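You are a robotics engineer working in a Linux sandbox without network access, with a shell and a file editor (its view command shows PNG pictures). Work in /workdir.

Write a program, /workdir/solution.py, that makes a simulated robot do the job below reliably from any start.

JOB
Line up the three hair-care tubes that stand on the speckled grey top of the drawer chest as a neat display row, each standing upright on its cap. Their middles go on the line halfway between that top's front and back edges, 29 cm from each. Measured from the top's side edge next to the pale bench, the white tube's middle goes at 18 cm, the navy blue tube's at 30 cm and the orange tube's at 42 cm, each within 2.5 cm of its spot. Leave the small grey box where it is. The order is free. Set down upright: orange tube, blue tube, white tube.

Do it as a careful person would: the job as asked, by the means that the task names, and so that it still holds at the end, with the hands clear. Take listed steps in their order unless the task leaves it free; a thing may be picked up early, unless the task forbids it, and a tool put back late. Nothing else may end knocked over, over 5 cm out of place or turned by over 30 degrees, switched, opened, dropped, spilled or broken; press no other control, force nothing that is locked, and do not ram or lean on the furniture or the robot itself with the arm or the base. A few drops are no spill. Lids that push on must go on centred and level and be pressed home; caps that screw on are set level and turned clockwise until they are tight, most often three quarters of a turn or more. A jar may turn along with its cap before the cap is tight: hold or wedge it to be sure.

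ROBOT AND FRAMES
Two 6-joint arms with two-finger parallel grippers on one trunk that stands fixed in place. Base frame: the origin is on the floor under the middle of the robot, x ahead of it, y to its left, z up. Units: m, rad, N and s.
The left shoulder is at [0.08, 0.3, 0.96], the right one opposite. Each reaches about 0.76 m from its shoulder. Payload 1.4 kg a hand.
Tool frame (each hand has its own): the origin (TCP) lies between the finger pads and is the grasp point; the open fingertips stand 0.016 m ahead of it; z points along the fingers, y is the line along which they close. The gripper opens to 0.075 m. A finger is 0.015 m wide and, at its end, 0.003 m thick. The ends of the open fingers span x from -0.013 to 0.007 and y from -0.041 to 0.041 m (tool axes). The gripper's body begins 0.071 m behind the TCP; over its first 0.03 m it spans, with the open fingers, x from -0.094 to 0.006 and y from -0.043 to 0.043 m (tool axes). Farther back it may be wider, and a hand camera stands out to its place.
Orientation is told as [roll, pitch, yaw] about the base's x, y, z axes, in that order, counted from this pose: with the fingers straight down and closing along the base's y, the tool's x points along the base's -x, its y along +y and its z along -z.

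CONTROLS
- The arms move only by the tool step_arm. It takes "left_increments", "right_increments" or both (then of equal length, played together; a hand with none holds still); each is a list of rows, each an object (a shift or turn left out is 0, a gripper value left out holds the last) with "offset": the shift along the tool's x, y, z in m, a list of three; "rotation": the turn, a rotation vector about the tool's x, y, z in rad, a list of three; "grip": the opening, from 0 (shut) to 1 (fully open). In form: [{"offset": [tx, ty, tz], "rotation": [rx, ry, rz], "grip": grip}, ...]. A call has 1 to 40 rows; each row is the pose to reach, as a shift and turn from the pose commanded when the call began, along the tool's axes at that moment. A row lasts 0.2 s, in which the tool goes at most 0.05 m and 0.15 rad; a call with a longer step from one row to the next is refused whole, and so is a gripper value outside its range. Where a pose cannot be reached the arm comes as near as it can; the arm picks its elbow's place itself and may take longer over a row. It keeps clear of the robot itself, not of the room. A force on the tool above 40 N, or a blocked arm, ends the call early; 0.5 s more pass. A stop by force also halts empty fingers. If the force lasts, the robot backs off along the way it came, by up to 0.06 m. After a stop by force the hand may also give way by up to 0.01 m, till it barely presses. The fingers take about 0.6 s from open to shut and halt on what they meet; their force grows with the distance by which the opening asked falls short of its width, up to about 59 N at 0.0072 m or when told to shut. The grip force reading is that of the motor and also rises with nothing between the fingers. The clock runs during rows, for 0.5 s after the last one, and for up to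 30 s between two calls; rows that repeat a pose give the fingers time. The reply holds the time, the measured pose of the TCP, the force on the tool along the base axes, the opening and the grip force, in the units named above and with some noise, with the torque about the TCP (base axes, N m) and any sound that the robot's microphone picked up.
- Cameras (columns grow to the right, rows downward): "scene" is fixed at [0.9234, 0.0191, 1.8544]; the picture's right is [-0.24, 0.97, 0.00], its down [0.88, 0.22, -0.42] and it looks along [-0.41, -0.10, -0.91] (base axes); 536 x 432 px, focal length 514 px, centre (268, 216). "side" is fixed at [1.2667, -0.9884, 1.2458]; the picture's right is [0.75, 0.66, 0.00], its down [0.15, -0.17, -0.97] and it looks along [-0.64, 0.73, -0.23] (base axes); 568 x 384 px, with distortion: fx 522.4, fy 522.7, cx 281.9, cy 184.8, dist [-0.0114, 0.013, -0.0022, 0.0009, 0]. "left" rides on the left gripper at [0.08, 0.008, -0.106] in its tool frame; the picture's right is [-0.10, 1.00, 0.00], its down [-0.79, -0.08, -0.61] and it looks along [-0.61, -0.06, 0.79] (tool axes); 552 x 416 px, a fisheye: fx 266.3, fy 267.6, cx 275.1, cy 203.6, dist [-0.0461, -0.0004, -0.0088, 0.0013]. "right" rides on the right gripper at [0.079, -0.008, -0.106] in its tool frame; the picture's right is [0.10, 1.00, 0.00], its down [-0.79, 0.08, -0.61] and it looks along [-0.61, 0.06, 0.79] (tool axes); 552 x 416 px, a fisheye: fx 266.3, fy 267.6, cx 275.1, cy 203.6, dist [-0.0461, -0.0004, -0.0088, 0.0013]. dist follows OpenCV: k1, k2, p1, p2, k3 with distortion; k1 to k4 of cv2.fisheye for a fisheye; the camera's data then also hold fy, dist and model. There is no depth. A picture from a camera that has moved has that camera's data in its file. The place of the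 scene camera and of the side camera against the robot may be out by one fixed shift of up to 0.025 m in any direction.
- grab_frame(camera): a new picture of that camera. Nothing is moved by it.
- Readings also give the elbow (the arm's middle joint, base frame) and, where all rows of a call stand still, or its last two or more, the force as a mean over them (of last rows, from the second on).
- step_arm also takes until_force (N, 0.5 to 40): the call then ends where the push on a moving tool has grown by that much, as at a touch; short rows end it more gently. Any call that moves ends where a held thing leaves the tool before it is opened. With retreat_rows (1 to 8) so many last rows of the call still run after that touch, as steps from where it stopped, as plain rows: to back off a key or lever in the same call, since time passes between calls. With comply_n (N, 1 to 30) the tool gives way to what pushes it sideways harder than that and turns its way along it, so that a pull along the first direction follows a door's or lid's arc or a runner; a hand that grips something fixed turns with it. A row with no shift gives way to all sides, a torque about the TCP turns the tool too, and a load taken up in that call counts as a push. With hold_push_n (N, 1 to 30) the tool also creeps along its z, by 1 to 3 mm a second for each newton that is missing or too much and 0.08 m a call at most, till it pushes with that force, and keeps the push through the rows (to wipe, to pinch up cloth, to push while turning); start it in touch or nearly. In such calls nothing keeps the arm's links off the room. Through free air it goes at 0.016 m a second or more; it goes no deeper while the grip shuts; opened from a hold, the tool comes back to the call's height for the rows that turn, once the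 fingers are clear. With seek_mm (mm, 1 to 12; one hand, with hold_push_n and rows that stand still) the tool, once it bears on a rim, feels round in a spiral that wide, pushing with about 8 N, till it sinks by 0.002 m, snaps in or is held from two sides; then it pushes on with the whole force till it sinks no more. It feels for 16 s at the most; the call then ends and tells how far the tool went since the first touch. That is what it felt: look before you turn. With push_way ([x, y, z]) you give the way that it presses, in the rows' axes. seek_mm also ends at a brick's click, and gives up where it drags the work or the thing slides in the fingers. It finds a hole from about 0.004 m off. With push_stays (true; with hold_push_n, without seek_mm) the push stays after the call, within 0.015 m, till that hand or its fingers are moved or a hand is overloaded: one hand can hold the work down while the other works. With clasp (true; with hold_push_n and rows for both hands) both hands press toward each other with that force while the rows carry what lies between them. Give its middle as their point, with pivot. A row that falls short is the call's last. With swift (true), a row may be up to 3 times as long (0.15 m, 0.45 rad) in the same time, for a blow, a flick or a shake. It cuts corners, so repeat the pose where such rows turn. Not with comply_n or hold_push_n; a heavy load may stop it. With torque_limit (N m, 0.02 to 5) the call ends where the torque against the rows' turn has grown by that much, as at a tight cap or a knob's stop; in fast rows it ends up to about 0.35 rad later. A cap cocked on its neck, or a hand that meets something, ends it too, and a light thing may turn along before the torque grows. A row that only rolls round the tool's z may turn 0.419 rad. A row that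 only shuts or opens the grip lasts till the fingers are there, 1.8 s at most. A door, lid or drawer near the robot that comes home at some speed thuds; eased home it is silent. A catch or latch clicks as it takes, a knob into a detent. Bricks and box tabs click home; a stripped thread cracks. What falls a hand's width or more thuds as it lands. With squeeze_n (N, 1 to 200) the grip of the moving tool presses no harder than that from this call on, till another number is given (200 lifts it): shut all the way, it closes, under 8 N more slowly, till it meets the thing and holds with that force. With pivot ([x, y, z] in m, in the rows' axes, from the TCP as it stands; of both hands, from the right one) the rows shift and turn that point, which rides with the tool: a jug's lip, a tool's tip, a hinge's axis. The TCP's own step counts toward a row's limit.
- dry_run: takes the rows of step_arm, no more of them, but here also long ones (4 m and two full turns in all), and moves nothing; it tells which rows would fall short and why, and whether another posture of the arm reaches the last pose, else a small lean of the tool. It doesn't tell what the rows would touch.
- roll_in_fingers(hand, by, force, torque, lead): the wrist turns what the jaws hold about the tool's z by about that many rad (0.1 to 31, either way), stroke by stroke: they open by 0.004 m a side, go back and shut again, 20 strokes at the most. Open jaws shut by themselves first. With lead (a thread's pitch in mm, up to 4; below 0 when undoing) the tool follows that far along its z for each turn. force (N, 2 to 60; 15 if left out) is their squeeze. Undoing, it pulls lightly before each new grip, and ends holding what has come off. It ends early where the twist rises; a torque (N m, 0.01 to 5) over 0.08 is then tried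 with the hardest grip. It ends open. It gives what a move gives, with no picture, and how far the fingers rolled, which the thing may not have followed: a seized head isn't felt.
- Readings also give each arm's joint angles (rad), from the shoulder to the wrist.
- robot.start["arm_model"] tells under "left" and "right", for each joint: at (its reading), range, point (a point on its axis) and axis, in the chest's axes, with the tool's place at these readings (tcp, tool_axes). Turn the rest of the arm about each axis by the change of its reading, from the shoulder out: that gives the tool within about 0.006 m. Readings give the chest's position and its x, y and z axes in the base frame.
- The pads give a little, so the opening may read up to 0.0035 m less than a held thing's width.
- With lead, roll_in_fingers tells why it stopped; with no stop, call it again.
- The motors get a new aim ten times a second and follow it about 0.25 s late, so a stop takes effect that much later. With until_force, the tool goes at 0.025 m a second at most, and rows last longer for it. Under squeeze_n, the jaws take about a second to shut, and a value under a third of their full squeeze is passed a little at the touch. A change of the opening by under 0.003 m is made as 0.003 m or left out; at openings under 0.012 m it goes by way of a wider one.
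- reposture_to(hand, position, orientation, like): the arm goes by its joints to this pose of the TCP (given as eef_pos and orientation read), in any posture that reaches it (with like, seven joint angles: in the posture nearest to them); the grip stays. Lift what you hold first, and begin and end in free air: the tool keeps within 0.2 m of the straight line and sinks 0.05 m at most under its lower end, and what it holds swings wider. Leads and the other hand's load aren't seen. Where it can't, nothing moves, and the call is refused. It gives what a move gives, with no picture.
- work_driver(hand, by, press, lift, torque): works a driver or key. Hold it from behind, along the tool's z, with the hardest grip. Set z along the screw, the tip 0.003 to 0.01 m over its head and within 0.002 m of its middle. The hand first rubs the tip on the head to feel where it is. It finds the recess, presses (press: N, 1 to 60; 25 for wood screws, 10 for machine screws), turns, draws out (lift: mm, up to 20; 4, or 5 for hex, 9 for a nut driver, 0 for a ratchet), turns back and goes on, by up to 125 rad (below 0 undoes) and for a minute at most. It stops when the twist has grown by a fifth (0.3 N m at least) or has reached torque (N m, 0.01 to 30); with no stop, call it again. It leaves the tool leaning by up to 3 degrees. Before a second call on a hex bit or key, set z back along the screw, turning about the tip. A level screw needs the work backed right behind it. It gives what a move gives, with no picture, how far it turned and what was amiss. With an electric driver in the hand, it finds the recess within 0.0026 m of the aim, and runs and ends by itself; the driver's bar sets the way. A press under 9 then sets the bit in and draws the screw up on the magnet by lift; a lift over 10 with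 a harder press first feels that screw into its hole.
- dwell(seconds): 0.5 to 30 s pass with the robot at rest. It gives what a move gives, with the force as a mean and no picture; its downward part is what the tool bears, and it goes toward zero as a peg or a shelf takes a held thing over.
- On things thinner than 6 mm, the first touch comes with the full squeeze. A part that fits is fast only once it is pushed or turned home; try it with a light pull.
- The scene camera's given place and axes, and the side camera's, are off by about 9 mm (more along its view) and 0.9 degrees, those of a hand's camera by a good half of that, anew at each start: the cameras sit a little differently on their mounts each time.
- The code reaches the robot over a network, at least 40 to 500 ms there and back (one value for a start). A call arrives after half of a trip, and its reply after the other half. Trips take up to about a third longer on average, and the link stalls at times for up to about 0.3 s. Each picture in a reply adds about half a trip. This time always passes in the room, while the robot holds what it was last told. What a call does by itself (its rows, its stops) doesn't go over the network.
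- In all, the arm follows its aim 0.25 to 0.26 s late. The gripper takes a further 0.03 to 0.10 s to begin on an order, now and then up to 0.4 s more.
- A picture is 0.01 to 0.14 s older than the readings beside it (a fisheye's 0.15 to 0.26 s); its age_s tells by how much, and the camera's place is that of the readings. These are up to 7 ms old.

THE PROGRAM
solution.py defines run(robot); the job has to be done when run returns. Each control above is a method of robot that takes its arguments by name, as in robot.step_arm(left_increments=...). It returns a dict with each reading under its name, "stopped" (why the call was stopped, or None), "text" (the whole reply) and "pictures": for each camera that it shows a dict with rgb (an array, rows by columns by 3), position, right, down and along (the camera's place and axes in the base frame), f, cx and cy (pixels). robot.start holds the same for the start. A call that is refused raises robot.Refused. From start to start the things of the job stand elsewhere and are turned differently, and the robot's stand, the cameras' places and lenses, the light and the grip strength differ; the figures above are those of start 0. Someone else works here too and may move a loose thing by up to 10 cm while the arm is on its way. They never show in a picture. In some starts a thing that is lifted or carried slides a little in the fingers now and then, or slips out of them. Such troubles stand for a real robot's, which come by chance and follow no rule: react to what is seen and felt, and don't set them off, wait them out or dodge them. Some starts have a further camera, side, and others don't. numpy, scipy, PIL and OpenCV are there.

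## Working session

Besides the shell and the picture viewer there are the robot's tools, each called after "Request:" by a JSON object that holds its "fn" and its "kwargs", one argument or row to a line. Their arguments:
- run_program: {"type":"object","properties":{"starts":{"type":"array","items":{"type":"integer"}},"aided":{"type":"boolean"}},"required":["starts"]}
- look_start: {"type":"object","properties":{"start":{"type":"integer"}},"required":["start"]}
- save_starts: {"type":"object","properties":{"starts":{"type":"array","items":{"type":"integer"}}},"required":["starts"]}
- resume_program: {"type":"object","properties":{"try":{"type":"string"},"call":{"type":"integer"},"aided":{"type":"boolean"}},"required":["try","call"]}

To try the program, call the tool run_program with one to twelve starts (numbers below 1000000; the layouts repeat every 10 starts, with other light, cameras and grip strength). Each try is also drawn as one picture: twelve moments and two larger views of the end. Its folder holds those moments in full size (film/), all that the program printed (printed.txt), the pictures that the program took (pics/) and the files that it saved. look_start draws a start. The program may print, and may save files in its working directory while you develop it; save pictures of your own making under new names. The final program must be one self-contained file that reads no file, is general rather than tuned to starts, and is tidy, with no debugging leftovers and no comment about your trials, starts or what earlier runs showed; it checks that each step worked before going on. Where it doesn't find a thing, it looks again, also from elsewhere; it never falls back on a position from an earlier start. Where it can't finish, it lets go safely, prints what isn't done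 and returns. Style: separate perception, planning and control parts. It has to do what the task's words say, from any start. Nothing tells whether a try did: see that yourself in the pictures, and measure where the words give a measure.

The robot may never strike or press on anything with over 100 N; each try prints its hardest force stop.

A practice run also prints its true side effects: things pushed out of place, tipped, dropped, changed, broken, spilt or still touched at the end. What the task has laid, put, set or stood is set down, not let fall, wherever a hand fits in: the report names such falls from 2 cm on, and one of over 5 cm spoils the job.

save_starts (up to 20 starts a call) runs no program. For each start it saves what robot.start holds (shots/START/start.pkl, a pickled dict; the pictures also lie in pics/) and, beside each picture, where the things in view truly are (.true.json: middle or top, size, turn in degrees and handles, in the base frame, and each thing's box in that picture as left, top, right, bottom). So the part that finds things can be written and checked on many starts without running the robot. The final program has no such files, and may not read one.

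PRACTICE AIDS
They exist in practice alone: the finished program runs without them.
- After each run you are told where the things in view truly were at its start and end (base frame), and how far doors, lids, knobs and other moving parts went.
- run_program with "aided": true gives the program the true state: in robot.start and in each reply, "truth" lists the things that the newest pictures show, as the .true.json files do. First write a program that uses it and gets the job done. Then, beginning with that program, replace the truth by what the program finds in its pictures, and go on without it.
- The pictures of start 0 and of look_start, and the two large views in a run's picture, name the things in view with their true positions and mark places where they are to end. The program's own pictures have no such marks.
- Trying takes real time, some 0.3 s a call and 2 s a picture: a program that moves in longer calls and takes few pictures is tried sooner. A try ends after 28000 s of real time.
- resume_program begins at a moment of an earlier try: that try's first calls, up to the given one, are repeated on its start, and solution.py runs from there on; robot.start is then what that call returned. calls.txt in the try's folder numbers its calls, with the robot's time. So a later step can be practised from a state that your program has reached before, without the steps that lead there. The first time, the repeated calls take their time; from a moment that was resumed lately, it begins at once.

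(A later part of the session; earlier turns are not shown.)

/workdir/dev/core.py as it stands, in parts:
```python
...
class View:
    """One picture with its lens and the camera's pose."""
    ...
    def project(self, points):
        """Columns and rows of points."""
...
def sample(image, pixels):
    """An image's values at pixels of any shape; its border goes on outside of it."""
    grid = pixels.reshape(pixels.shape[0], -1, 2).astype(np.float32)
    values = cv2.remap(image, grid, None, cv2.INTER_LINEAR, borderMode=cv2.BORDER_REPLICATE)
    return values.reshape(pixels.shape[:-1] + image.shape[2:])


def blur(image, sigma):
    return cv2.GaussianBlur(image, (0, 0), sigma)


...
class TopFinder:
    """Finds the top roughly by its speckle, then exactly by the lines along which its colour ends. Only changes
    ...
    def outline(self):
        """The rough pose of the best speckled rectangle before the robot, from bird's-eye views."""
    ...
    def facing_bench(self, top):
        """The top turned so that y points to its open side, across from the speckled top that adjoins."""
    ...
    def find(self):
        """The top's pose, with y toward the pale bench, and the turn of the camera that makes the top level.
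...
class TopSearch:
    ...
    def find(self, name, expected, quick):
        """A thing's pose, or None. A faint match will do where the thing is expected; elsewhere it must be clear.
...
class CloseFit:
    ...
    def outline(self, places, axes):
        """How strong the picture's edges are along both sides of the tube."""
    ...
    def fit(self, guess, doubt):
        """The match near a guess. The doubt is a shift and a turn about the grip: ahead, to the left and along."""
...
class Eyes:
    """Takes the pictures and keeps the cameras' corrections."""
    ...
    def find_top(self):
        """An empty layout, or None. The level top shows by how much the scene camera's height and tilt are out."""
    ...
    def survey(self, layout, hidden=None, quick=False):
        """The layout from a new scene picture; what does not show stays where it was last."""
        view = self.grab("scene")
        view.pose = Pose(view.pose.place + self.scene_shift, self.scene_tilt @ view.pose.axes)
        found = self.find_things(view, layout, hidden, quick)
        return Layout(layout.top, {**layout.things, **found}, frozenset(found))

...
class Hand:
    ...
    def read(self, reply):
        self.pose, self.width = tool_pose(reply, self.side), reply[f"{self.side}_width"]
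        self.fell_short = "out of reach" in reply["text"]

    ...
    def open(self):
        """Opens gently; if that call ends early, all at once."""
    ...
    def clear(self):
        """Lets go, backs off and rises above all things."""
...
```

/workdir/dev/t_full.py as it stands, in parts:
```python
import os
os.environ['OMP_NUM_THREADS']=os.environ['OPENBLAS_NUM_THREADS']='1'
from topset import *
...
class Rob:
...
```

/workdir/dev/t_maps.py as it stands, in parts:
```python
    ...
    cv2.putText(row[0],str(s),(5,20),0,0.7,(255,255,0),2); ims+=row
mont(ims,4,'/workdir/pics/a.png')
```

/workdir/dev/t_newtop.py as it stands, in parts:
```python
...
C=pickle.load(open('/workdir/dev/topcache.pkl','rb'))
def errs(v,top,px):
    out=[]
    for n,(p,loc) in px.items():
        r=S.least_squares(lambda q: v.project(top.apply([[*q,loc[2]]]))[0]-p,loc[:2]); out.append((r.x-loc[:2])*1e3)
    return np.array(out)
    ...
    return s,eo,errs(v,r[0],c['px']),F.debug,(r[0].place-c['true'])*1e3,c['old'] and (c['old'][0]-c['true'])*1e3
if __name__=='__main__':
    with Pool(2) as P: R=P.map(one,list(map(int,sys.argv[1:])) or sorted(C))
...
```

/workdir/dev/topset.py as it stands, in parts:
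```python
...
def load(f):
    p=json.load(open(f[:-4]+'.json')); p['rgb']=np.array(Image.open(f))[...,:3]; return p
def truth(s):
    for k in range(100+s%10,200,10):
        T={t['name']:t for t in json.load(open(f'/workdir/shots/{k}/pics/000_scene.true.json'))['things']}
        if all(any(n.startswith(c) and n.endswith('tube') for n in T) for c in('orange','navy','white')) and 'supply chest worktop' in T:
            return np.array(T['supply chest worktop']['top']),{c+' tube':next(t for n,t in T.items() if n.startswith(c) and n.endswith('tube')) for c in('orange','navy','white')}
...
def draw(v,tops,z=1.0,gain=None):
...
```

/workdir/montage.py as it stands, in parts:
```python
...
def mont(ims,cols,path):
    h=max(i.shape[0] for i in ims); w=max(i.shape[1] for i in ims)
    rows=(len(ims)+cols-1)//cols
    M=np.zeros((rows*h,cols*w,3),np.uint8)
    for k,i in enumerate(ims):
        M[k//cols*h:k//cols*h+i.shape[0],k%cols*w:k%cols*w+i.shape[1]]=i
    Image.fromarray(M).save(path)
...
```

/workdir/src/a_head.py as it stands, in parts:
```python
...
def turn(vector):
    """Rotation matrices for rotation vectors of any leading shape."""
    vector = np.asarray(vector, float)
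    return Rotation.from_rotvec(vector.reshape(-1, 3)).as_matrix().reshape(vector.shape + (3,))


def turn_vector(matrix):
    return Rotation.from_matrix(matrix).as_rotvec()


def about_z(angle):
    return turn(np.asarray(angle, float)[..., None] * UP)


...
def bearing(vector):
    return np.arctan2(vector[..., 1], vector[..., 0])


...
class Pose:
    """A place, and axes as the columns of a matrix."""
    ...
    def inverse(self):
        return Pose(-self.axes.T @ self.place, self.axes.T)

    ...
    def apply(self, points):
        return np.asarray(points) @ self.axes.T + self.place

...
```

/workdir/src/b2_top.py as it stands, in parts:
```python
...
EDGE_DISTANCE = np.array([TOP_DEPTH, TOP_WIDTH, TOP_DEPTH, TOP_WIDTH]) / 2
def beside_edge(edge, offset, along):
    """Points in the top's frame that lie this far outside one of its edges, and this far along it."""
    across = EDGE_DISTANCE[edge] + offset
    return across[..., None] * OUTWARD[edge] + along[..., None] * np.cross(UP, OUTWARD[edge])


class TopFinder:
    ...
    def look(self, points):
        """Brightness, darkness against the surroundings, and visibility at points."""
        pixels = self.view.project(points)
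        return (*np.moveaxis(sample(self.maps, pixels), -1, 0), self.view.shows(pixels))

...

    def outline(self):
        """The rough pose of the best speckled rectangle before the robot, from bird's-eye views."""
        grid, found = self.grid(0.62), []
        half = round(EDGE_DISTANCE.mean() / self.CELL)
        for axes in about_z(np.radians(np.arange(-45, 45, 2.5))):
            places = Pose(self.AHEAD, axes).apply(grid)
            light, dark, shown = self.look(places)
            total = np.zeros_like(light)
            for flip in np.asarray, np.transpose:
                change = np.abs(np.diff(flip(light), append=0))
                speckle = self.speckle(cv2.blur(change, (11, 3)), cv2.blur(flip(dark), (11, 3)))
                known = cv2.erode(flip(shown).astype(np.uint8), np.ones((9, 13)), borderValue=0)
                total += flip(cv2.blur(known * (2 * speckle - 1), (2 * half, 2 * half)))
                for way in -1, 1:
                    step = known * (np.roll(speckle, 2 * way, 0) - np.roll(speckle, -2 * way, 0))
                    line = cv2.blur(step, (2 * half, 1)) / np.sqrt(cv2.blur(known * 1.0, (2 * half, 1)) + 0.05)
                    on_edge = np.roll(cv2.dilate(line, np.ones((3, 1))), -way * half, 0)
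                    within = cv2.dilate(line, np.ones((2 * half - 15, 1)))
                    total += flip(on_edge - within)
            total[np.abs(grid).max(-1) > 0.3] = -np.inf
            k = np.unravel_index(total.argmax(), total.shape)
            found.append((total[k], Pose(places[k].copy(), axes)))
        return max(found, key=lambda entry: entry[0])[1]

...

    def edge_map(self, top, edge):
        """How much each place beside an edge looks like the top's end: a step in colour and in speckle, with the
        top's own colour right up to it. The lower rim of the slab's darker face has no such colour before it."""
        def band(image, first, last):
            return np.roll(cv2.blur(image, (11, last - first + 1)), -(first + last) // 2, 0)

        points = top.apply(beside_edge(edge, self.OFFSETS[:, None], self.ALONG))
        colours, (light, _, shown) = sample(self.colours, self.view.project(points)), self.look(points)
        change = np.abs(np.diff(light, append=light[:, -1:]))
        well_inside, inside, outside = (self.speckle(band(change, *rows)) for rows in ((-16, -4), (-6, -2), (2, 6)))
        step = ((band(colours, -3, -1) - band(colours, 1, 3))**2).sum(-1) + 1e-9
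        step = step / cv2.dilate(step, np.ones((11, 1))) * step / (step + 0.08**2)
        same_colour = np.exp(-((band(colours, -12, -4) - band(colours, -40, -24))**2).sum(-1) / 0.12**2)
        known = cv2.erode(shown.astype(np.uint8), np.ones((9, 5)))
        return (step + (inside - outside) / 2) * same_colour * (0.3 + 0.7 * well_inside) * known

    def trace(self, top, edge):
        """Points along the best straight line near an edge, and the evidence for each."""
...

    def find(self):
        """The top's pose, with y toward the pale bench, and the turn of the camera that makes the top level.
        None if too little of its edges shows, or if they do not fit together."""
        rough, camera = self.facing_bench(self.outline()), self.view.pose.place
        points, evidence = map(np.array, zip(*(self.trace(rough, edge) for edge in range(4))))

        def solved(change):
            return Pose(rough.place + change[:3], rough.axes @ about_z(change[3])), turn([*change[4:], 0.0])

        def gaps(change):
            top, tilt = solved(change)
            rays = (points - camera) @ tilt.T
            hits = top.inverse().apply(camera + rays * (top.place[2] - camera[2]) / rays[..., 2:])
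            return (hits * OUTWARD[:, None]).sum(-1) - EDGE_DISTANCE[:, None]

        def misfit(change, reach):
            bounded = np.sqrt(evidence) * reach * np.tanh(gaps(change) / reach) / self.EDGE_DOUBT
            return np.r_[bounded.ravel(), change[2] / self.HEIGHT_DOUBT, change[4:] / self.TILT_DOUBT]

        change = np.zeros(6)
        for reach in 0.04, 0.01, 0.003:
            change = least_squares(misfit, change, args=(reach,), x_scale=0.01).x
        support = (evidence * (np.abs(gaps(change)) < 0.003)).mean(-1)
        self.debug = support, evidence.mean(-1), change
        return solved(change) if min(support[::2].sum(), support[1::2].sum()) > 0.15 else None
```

```bash
cd /workdir && cat > dev/t_stress.py <<'EOF'
from t_newtop import *
def stress(a):
    s,k=a; rng=np.random.default_rng(s*10+k); c=C[s]; p=load(c['file'])
    sig=rng.uniform(.3,1.1); gain=rng.uniform(.55,1.25); noise=rng.uniform(0,4)
    im=S.blur(p['rgb'].astype(np.float32),sig)*gain*rng.uniform(.93,1.07,3)
    p['rgb']=np.clip(im+noise*rng.standard_normal(im.shape),0,255).astype(np.uint8)
    v=S.View(p); v.pose=S.Pose(v.pose.place+rng.normal(0,.008,3),S.turn(rng.normal(0,.008,3))@v.pose.axes)
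    F=S.TopFinder(v); r=F.find()
    if r is None: return s,k,99,(sig,gain,noise),F.debug
    v.pose=S.Pose(v.pose.place,r[1]@v.pose.axes)
    return s,k,np.linalg.norm(errs(v,r[0],c['px']),axis=1).max(),(sig,gain,noise),F.debug
if __name__=='__main__':
    obl=[169,198,195,62,6,42,142,53,132,57,32,59,182,164,184]
    jobs=[(s,0) for s in sorted(C)]+[(s,k) for s in obl for k in range(1,7)]
    with Pool(2) as P: R=P.map(stress,jobs,chunksize=2)
    print(len(R),np.percentile([r[2] for r in R],[50,90,99,100]))
    for r in sorted(R,key=lambda r:-r[2])[:14]: print(r[0],r[1],round(r[2],1),np.round(r[3],2),'sup',r[4][0].round(2),'ev',r[4][1].round(2),'ch',(r[4][2][:3]*1e3).round(),np.degrees(r[4][2][3:]).round(1))
EOF
time python dev/t_stress.py
```

```text
260 [  2.913   4.666 326.917 353.534]
186 0 353.5 [0.99 0.72 3.98] sup [0.35 0.   0.26 0.22] ev [0.35 0.1  0.28 0.22] ch [32. 24. 69.] [-0.5  0.4  0.1]
6 4 343.0 [1.05 0.92 0.26] sup [0.48 0.44 0.4  0.  ] ev [0.48 0.44 0.4  0.2 ] ch [ 6. 24. 29.] [ 0.2  0.4 -0.2]
169 4 327.2 [0.77 0.69 3.2 ] sup [0.25 0.3  0.34 0.12] ev [0.29 0.3  0.34 0.21] ch [-32.  26.   1.] [-0.5  2.1  1.4]
169 1 326.7 [0.91 1.07 1.83] sup [0.31 0.33 0.32 0.11] ev [0.31 0.33 0.32 0.26] ch [-54.  19. -15.] [-0.1  2.2  1.7]
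53 5 314.3 [1.09 0.72 1.1 ] sup [0.51 0.28 0.24 0.  ] ev [0.51 0.28 0.24 0.1 ] ch [27. 41. 61.] [ 0.3  0.5 -0.4]
62 0 99 [1.04 0.87 2.04] sup [0.13 0.1  0.   0.25] ev [0.13 0.1  0.03 0.25] ch [-43.   2.  31.] [-2.5 -0.2 -0.3]
62 1 99 [0.72 0.9  3.83] sup [0.   0.15 0.09 0.25] ev [0.02 0.15 0.09 0.25] ch [57. -6.  6.] [-1.5 -0.7  0.1]
41 0 8.5 [0.66 1.17 3.42] sup [0.27 0.31 0.58 0.51] ev [0.27 0.31 0.58 0.51] ch [-4. 14.  2.] [1.2 0.7 0.1]
189 0 7.6 [0.46 0.56 3.45] sup [0.21 0.31 0.43 0.58] ev [0.21 0.31 0.43 0.58] ch [-23.  -2. -13.] [ 0.3 -0.1  0.7]
62 4 7.4 [0.32 0.61 0.25] sup [0.73 0.19 0.06 0.53] ev [0.73 0.19 0.06 0.53] ch [ 8.  9. 33.] [-0.  -0.4 -0.3]
184 1 7.2 [0.64 0.59 1.29] sup [0.47 0.13 0.54 0.52] ev [0.47 0.13 0.54 0.52] ch [12. -3.  8.] [-0.4 -0.3 -0.6]
42 0 7.1 [0.92 1.21 3.96] sup [0.44 0.34 0.   0.38] ev [0.44 0.34 0.06 0.38] ch [10. 17. 13.] [ 1.2  0.3 -0.5]
184 4 6.3 [1.06 0.88 3.86] sup [0.39 0.09 0.41 0.41] ev [0.39 0.09 0.41 0.41] ch [18. 20. 29.] [-1.9 -0.2 -0.5]
135 0 6.2 [0.7  0.58 0.14] sup [0.48 0.41 0.09 0.76] ev [0.48 0.41 0.12 0.76] ch [ -4. -12.  10.] [-0.1 -0.5  0.3]
real	4m8.699s
user	7m50.479s
sys	0m8.334s
```

```bash
cd /workdir && cat > dev/t_stress2.py <<'EOF'
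from t_newtop import *
def degraded(s,k):
    rng=np.random.default_rng(s*10+k); c=C[s]; p=load(c['file'])
    sig=rng.uniform(.3,1.1); gain=rng.uniform(.55,1.25); noise=rng.uniform(0,4)
    im=S.blur(p['rgb'].astype(np.float32),sig)*gain*rng.uniform(.93,1.07,3)
    p['rgb']=np.clip(im+noise*rng.standard_normal(im.shape),0,255).astype(np.uint8)
    v=S.View(p); v.pose=S.Pose(v.pose.place+rng.normal(0,.008,3),S.turn(rng.normal(0,.008,3))@v.pose.axes)
    return v
if __name__=='__main__':
    ims=[]
    for s,k in (186,0),(6,4),(169,4),(169,1),(53,5),(62,0),(62,1):
        v=degraded(s,k); F=S.TopFinder(v); o=F.outline(); b=F.facing_bench(o)
        print(s,k,((o.place-C[s]['true'])*1e3).round(),np.degrees(S.bearing(o.axes[:,0])).round(1),np.degrees(S.bearing(b.axes[:,0])).round(1),'grain',F.grain)
        im=draw(v,[o]); cv2.putText(im,str(s),(5,25),0,0.9,(255,255,0),2); ims.append(im)
    g=sorted((S.TopFinder(S.View(load(c['file']))).grain,s) for s,c in C.items()); print(g[:5],g[len(g)//2],g[-3:])
    v=S.View(load(C[g[0][1]]['file'])); ims.append(draw(v,[]))
    mont(ims,3,'/workdir/pics/a.png')
EOF
python dev/t_stress2.py
```

```text
186 0 [-174.  -30.    0.] 0.0 -90.0 grain 0.013949090784246273
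6 4 [-14. -14.   0.] 0.0 -90.0 grain 0.015306248809352066
169 4 [18. 18.  0.] 0.0 -90.0 grain 0.019167777263756954
169 1 [26. 18.  0.] 0.0 -90.0 grain 0.01980393583124334
53 5 [ -8. -42.   0.] 0.0 -90.0 grain 0.01655098163720333
62 0 [149.   1.   0.] 2.5 2.5 grain 0.011617646072850082
62 1 [194.  -9.   0.] 2.5 2.5 grain 0.016497156836769798
[(np.float64(0.018861062598950935), 135), (np.float64(0.019370996590816612), 35), (np.float64(0.019383148713545365), 55), (np.float64(0.01967033472928134), 125), (np.float64(0.02061745614716501), 26)] (np.float64(0.027621695489594433), 18) [(np.float64(0.03513391090161873), 114), (np.float64(0.03539074550975453), 104), (np.float64(0.036165714263916016), 151)]
```

View /workdir/pics/a.png

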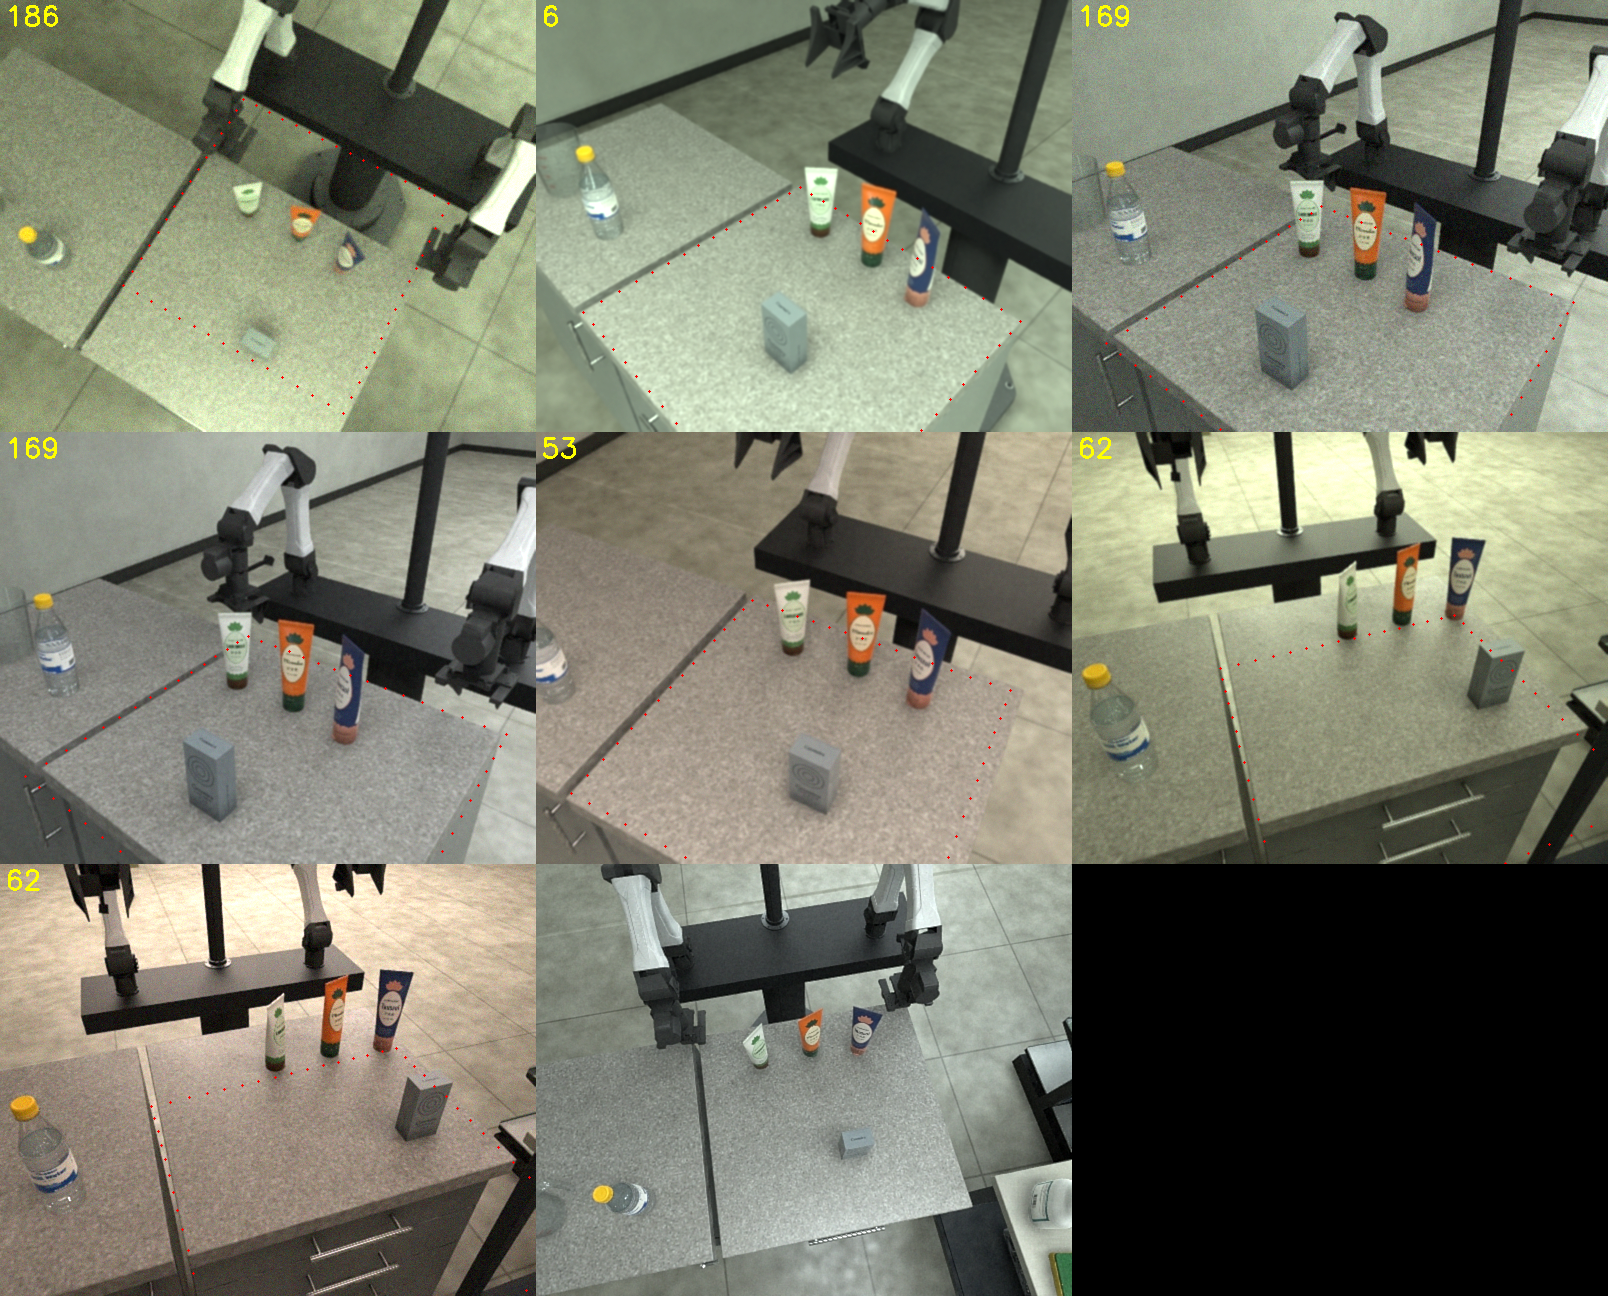

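```bash
cd /workdir && python - <<'EOF'
p='src/b2_top.py'; t=open(p).read()
a=t.index("    def outline(self):"); b=t.index("    def edge_map(")
t=t[:a]+'''    def rectangles(self, axes):
        """The places of a bird's-eye view, and how well a speckled rectangle with these axes fits about each."""
        grid, half = self.grid(0.62), round(EDGE_DISTANCE.mean() / self.CELL)
        places = Pose(self.AHEAD, axes).apply(grid)
        light, dark, shown = self.look(places)
        total = np.where(np.abs(grid).max(-1) > 0.3, -np.inf, 0.0)
        for flip in np.asarray, np.transpose:
            change = np.abs(np.diff(flip(light), append=0))
            speckle = self.speckle(cv2.blur(change, (11, 3)), cv2.blur(flip(dark), (11, 3)))
            known = cv2.erode(flip(shown).astype(np.uint8), np.ones((9, 13)), borderValue=0)
            total += flip(cv2.blur(known * (2 * speckle - 1), (2 * half, 2 * half)))
            for way in -1, 1:
                step = known * (np.roll(speckle, 2 * way, 0) - np.roll(speckle, -2 * way, 0))
                line = cv2.blur(step, (2 * half, 1)) / np.sqrt(cv2.blur(known * 1.0, (2 * half, 1)) + 0.05)
                on_edge = np.roll(cv2.dilate(line, np.ones((3, 1))), -way * half, 0)
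                within = cv2.dilate(line, np.ones((2 * half - 15, 1)))
                total += flip(on_edge - within)
        return places.reshape(-1, 3), total.ravel()

    def outlines(self):
        """Rough poses of the best few rectangles before the robot."""
        axes = max(about_z(np.radians(np.arange(-45, 45, 2.5))), key=lambda axes: self.rectangles(axes)[1].max())
        places, total = self.rectangles(axes)
        for _ in range(8):
            peak = places[total.argmax()]
            total[np.linalg.norm(places - peak, axis=1) < 0.06] = -np.inf
            yield Pose(peak, axes)

    def goes_on(self, top, edge):
        """How much what lies beyond an edge has the top's colour and speckle."""
        offsets = np.r_[-0.05:-0.01:8j, 0.05:0.09:8j].reshape(2, 8, 1, 1)
        points = top.apply(beside_edge(edge, offsets, self.ALONG[1:].reshape(10, 14)))
        (light, dark, shown), colours = self.look(points), sample(self.colours, self.view.project(points))
        speckle = np.median(self.speckle(np.abs(np.diff(light[1])).mean(-1), dark[1].mean(-1)), 0)
        same_colour = np.exp(-(np.subtract(*np.median(colours, (1, 3)))**2).sum(-1) / 0.15**2)
        shown = shown.all((0, 1, 3))
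        return (same_colour * (0.3 + speckle)) @ shown / (shown.sum() + 2)

    def facing_bench(self, top):
        """The top turned so that y points to its open side, across from the speckled top that adjoins."""
        self.sides = [self.goes_on(top, edge) for edge in range(4)]
        adjoining = max(range(4), key=lambda edge: self.goes_on(top, edge))
        return Pose(top.place, top.axes @ about_z((adjoining - 3) * np.pi / 2))

'''+t[b:]
a=t.index("    def find(self):"); b=t.index("        def solved(change):")
t=t[:a]+'''    def fit(self, rough):
        """The top near a rough pose, the turn of the camera that makes it level, and the support of each edge."""
        camera = self.view.pose.place
        points, evidence = map(np.array, zip(*(self.trace(rough, edge) for edge in range(4))))

'''+t[b:]
a=t.index("        support = (evidence")
t=t[:a]+'''        return (*solved(change), (evidence * (np.abs(gaps(change)) < 0.003)).mean(-1))

    def find(self):
        """The top's pose, with y toward the pale bench, and the camera's turn; None if its edges are not clear."""
        top, tilt, support = max((self.fit(self.facing_bench(rough)) for rough in self.outlines()),
                                 key=lambda found: found[2].sum())
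        self.facing_bench(top); self.debug = support, np.array(self.sides), np.r_[top.place-[.62,0,.87], bearing(top.axes[:,0]), turn_vector(tilt)[:2]]
        return (top, tilt) if min(support[::2].sum(), support[1::2].sum()) > 0.15 else None
'''
open(p,'w').write(t)
EOF
./build.sh && cat >> dev/t_stress.py <<'EOF'
    mar=lambda r:r[4][1][3]/(r[4][1][:3].max()+1e-6)
    print('side margin',np.percentile([mar(r) for r in R],[0,1,5,50]))
    for r in sorted(R,key=mar)[:6]: print(r[0],r[1],round(r[2],1),np.round(r[3],2),'sides',r[4][1].round(2))
EOF
time python dev/t_stress.py
```

```text
260 [2.877 4.502 7.376 9.331]
62 0 9.3 [1.04 0.87 2.04] sup [0.59 0.11 0.03 0.28] ev [0.02 0.2  0.08 0.81] ch [50. 22. 32.] [-0.  -0.2 -0.2]
41 0 8.5 [0.66 1.17 3.42] sup [0.27 0.31 0.58 0.51] ev [0.   0.26 0.29 0.9 ] ch [ 20. -67.   2.] [-1.3  0.7  0.1]
189 0 7.6 [0.46 0.56 3.45] sup [0.21 0.31 0.43 0.58] ev [0.   0.23 0.08 0.97] ch [ 81.  42. -13.] [ 0.3 -0.1  0.7]
184 1 7.2 [0.64 0.59 1.29] sup [0.47 0.13 0.54 0.52] ev [0.02 0.   0.16 0.89] ch [ 2. 49.  8.] [ 2.1 -0.3 -0.6]
42 0 7.1 [0.92 1.21 3.96] sup [0.44 0.34 0.   0.38] ev [0.   0.26 0.06 0.92] ch [62. 33. 13.] [ 1.2  0.3 -0.5]
184 4 6.3 [1.06 0.88 3.86] sup [0.39 0.09 0.41 0.41] ev [0.02 0.   0.22 0.81] ch [-27.  50.  29.] [ 0.6 -0.2 -0.5]
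135 0 6.2 [0.7  0.58 0.14] sup [0.48 0.41 0.09 0.76] ev [0.13 0.24 0.13 0.93] ch [-4. 60. 10.] [-0.1 -0.5  0.3]
62 1 6.1 [0.72 0.9  3.83] sup [0.56 0.12 0.08 0.31] ev [0.02 0.13 0.27 0.76] ch [41. 10. 19.] [0.1 0.1 0.3]
62 4 6.0 [0.32 0.61 0.25] sup [0.73 0.15 0.14 0.61] ev [0.02 0.13 0.08 0.85] ch [34. 31. 29.] [-0.1 -0.6 -0.6]
62 5 5.5 [0.63 0.94 0.52] sup [0.65 0.15 0.13 0.45] ev [0.02 0.16 0.14 0.81] ch [64. 33. 22.] [-0.5  0.   0.2]
62 6 5.4 [0.66 1.16 0.71] sup [0.66 0.17 0.14 0.42] ev [0.02 0.15 0.18 0.82] ch [50. 25. 27.] [-0.6  0.2  0.4]
62 2 5.4 [0.45 0.59 0.96] sup [0.69 0.14 0.11 0.54] ev [0.03 0.19 0.15 0.8 ] ch [48. 16. 31.] [ 1.  -0.9  0.1]
129 0 5.4 [0.81 0.87 3.1 ] sup [0.28 0.23 0.44 0.78] ev [0.01 0.31 0.09 0.92] ch [42. 53. 10.] [-0.3  1.  -0.5]
42 3 5.3 [0.78 0.93 3.86] sup [0.44 0.35 0.1  0.43] ev [0.   0.16 0.13 0.71] ch [78.  9. 19.] [ 1.  -1.   0.5]
side margin [2.151 2.47  3.024 5.312]
196 0 1.7 [1.02 0.7  3.75] sides [0.02 0.46 0.19 1.  ]
108 0 3.4 [1.03 1.15 2.23] sides [0.03 0.31 0.2  0.71]
106 0 2.1 [1.09 0.61 3.7 ] sides [0.03 0.45 0.1  1.03]
176 0 3.4 [0.51 0.83 0.51] sides [0.01 0.23 0.12 0.59]
198 4 4.3 [0.46 0.56 3.14] sides [0.   0.24 0.12 0.65]
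198 2 4.2 [0.95 1.05 0.54] sides [0.   0.22 0.03 0.58]
real	6m59.070s
user	13m2.060s
sys	0m29.114s
```

```bash
cd /workdir && cp src/b2_top.py dev/b2_top_debug.py && python - <<'EOF'
p='src/b2_top.py'; L=open(p).read().split('\n')
L=[l for l in L if 'self.debug' not in l and 'self.sides' not in l]
open(p,'w').write('\n'.join(L))
EOF
./build.sh && cat src/b2_top.py && cat dev/t_style.py && python dev/t_style.py
```

```text
< truncated: earlier output is in /tmp/bash_jobs.1000/5870fe58e46d/stdout >
 for reach in 0.04, 0.01, 0.003:
            change = least_squares(misfit, change, args=(reach,), x_scale=0.01).x
        return (*solved(change), (evidence * (np.abs(gaps(change)) < 0.003)).mean(-1))

    def find(self):
        """The top's pose, with y toward the pale bench, and the camera's turn; None if its edges are not clear."""
        top, tilt, support = max((self.fit(self.facing_bench(rough)) for rough in self.outlines()),
                                 key=lambda found: found[2].sum())
        return (top, tilt) if min(support[::2].sum(), support[1::2].sum()) > 0.15 else None
from t_like import *
R=pickle.load(open('/tmp/scenes.pkl','rb')); O=pickle.load(open('/tmp/like.pkl','rb'))
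V=[(.05,.5),(.04,.35),(.03,.3),(.025,.22)]
def one(job):
    k,n=job; v,top,search,T=setup(R[k])
    for o in S.MAKES:
        if o!=n and o in T and list(S.MAKES).index(o)<list(S.MAKES).index(n): search.paint_out(o,T[o])
    out=[]; posture=S.posture_of(T[n]); base=S.MODELS[n]
    for st in V:
        S.MODELS[n]=model=S.replace(base,style=st)
        m=max((search.refine(search.matcher(n,posture),model,posture,S.spot_of(T[n])+[0,0,a]) for a in ((0,np.pi) if posture is S.STANDING else (0,))),key=lambda m:m.score)
        other=[search.anywhere(search.matcher(n,p),model,p,t) for p,t in model.postures if (p is S.STANDING)!=(posture is S.STANDING)][:1]
        out.append([m.likeness,S.flat_distance(m.pose.apply([0,0,.09]),T[n].apply([0,0,.09]))*1e3,m.score/max(x.score for x in other)])
    search.paint_out(n,T[n])
    for i,st in enumerate(V):
        S.MODELS[n]=model=S.replace(base,style=st)
        out[i].append(max(search.anywhere(search.matcher(n,p),model,p,t).likeness for p,t in model.postures[:2]))
    S.MODELS[n]=base
    return out
if __name__=='__main__':
  for n in 'white tube','navy tube':
    order=[k for k in np.argsort([o.get(n,(9,))[0] for o in O]) if n in O[k]]
    st=[k for k in order if O[k][n][3]]; ly=[k for k in order if not O[k][n][3]]
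    for label,pick in ('standing',st[:12:3]+st[12::24]),('lying',ly[::max(1,len(ly)//4)]):
        if not pick: continue
        A=np.array(Pool(2).map(one,[(k,n) for k in pick],1)); print(n,label,len(pick),flush=True)
        for i,s in enumerate(V): print('  ',s,'true q min/med',np.percentile(A[:,i,0],[0,50]),'err max',A[:,i,1].max().round(1),'score ratio to other posture min',A[:,i,2].min().round(2),'false q med/max',np.percentile(A[:,i,3],[50,100]))
white tube standing 16
   (0.05, 0.5) true q min/med [0.481 0.855] err max 7.1 score ratio to other posture min 2.16 false q med/max [0.267 0.433]
   (0.04, 0.35) true q min/med [0.683 0.876] err max 7.0 score ratio to other posture min 2.73 false q med/max [0.356 0.475]
   (0.03, 0.3) true q min/med [0.774 0.886] err max 6.9 score ratio to other posture min 2.43 false q med/max [0.444 0.552]
   (0.025, 0.22) true q min/med [0.78  0.891] err max 6.9 score ratio to other posture min 2.2 false q med/max [0.527 0.575]
white tube lying 4
   (0.05, 0.5) true q min/med [0.845 0.878] err max 3.1 score ratio to other posture min 3.69 false q med/max [0.176 0.179]
   (0.04, 0.35) true q min/med [0.85  0.887] err max 3.4 score ratio to other posture min 2.83 false q med/max [0.229 0.257]
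   (0.03, 0.3) true q min/med [0.846 0.888] err max 3.6 score ratio to other posture min 2.24 false q med/max [0.363 0.381]
   (0.025, 0.22) true q min/med [0.845 0.89 ] err max 3.8 score ratio to other posture min 1.96 false q med/max [0.465 0.479]
navy tube standing 14
   (0.05, 0.5) true q min/med [0.583 0.835] err max 5.1 score ratio to other posture min 1.88 false q med/max [0.414 0.543]
   (0.04, 0.35) true q min/med [0.605 0.833] err max 5.1 score ratio to other posture min 1.43 false q med/max [0.389 0.572]
   (0.03, 0.3) true q min/med [0.654 0.831] err max 5.2 score ratio to other posture min 1.27 false q med/max [0.432 0.632]
   (0.025, 0.22) true q min/med [0.664 0.827] err max 5.3 score ratio to other posture min 1.19 false q med/max [0.447 0.659]
Still running in the background as job /tmp/bash_jobs.1000/5870fe58e46d (pid 11072).
```

```bash
cd /workdir && cat > dev/t_side2.py <<'EOF'
import os
os.environ['OMP_NUM_THREADS']=os.environ['OPENBLAS_NUM_THREADS']='1'
from t_full import *
def two(s):
    f=f'/workdir/shots/{s}/pics/000_side.png'
    if not os.path.exists(f): return s,'no side',None
    pic=load(f); tt,T=truth(s); E=S.Eyes(Rob(pic))
    try: L=E.find_top()
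    except Exception as x: return s,repr(x),None
    v=S.View(pic)
    if L is None: return s,'NO TOP',draw(v,[],.7)
    v.pose=S.Pose(v.pose.place+E.scene_shift,E.scene_tilt@v.pose.axes); im=draw(v,[L.top],.7)
    L=E.survey(L)
    return s,(((L.top.place-tt)*1e3).round(),[round(1e3*np.linalg.norm((L.top.inverse().apply(L.things[n].place)-(T[n]['centre']-tt))[:2])) if n in L.seen else None for n in S.MAKES]),im
if __name__=='__main__':
    with Pool(2) as P: R=P.map(two,range(200,220),chunksize=1)
    for r in R: print(r[:2])
    mont([r[2] for r in R if r[2] is not None][:12],4,'/workdir/pics/a.png')
EOF
time python dev/t_side2.py
```

```text
(200, (array([-4.,  7.,  0.]), [5, 5, 10]))
(201, (array([ 5., -9.,  0.]), [3, 10, 9]))
(202, (array([ 0., -7.,  0.]), [4, 8, 7]))
(203, (array([-15.,  -3.,   0.]), [4, 3, 5]))
(204, (array([72., 22.,  0.]), [20, 20, 23]))
(205, (array([-8.,  3.,  0.]), [5, 8, 8]))
(206, (array([123.,  72.,   0.]), [None, None, 413]))
(207, (array([15., 10.,  0.]), [2, 4, 13]))
(208, (array([-16., -20.,   0.]), [3, 6, None]))
(209, (array([  9., -10.,   0.]), [3, 10, 8]))
(210, (array([ -5., -11.,   0.]), [2, 6, 7]))
(211, (array([-10., -18.,   0.]), [13, None, 13]))
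(212, (array([-10., -12.,   0.]), [4, 3, 6]))
(213, (array([-8.,  6.,  0.]), [5, 8, 7]))
(214, (array([-5., -6.,  0.]), [5, 6, 5]))
(215, (array([-10., -34.,   0.]), [36, 21, 27]))
(216, (array([27., 19.,  0.]), [78, 89, 83]))
(217, (array([ 51., -10.,   0.]), [22, 29, 27]))
(218, (array([ 10., -14.,   0.]), [2, 4, 6]))
(219, (array([12.,  3.,  0.]), [3, 5, 5]))
real	3m15.150s
user	4m37.033s
sys	0m12.601s
```

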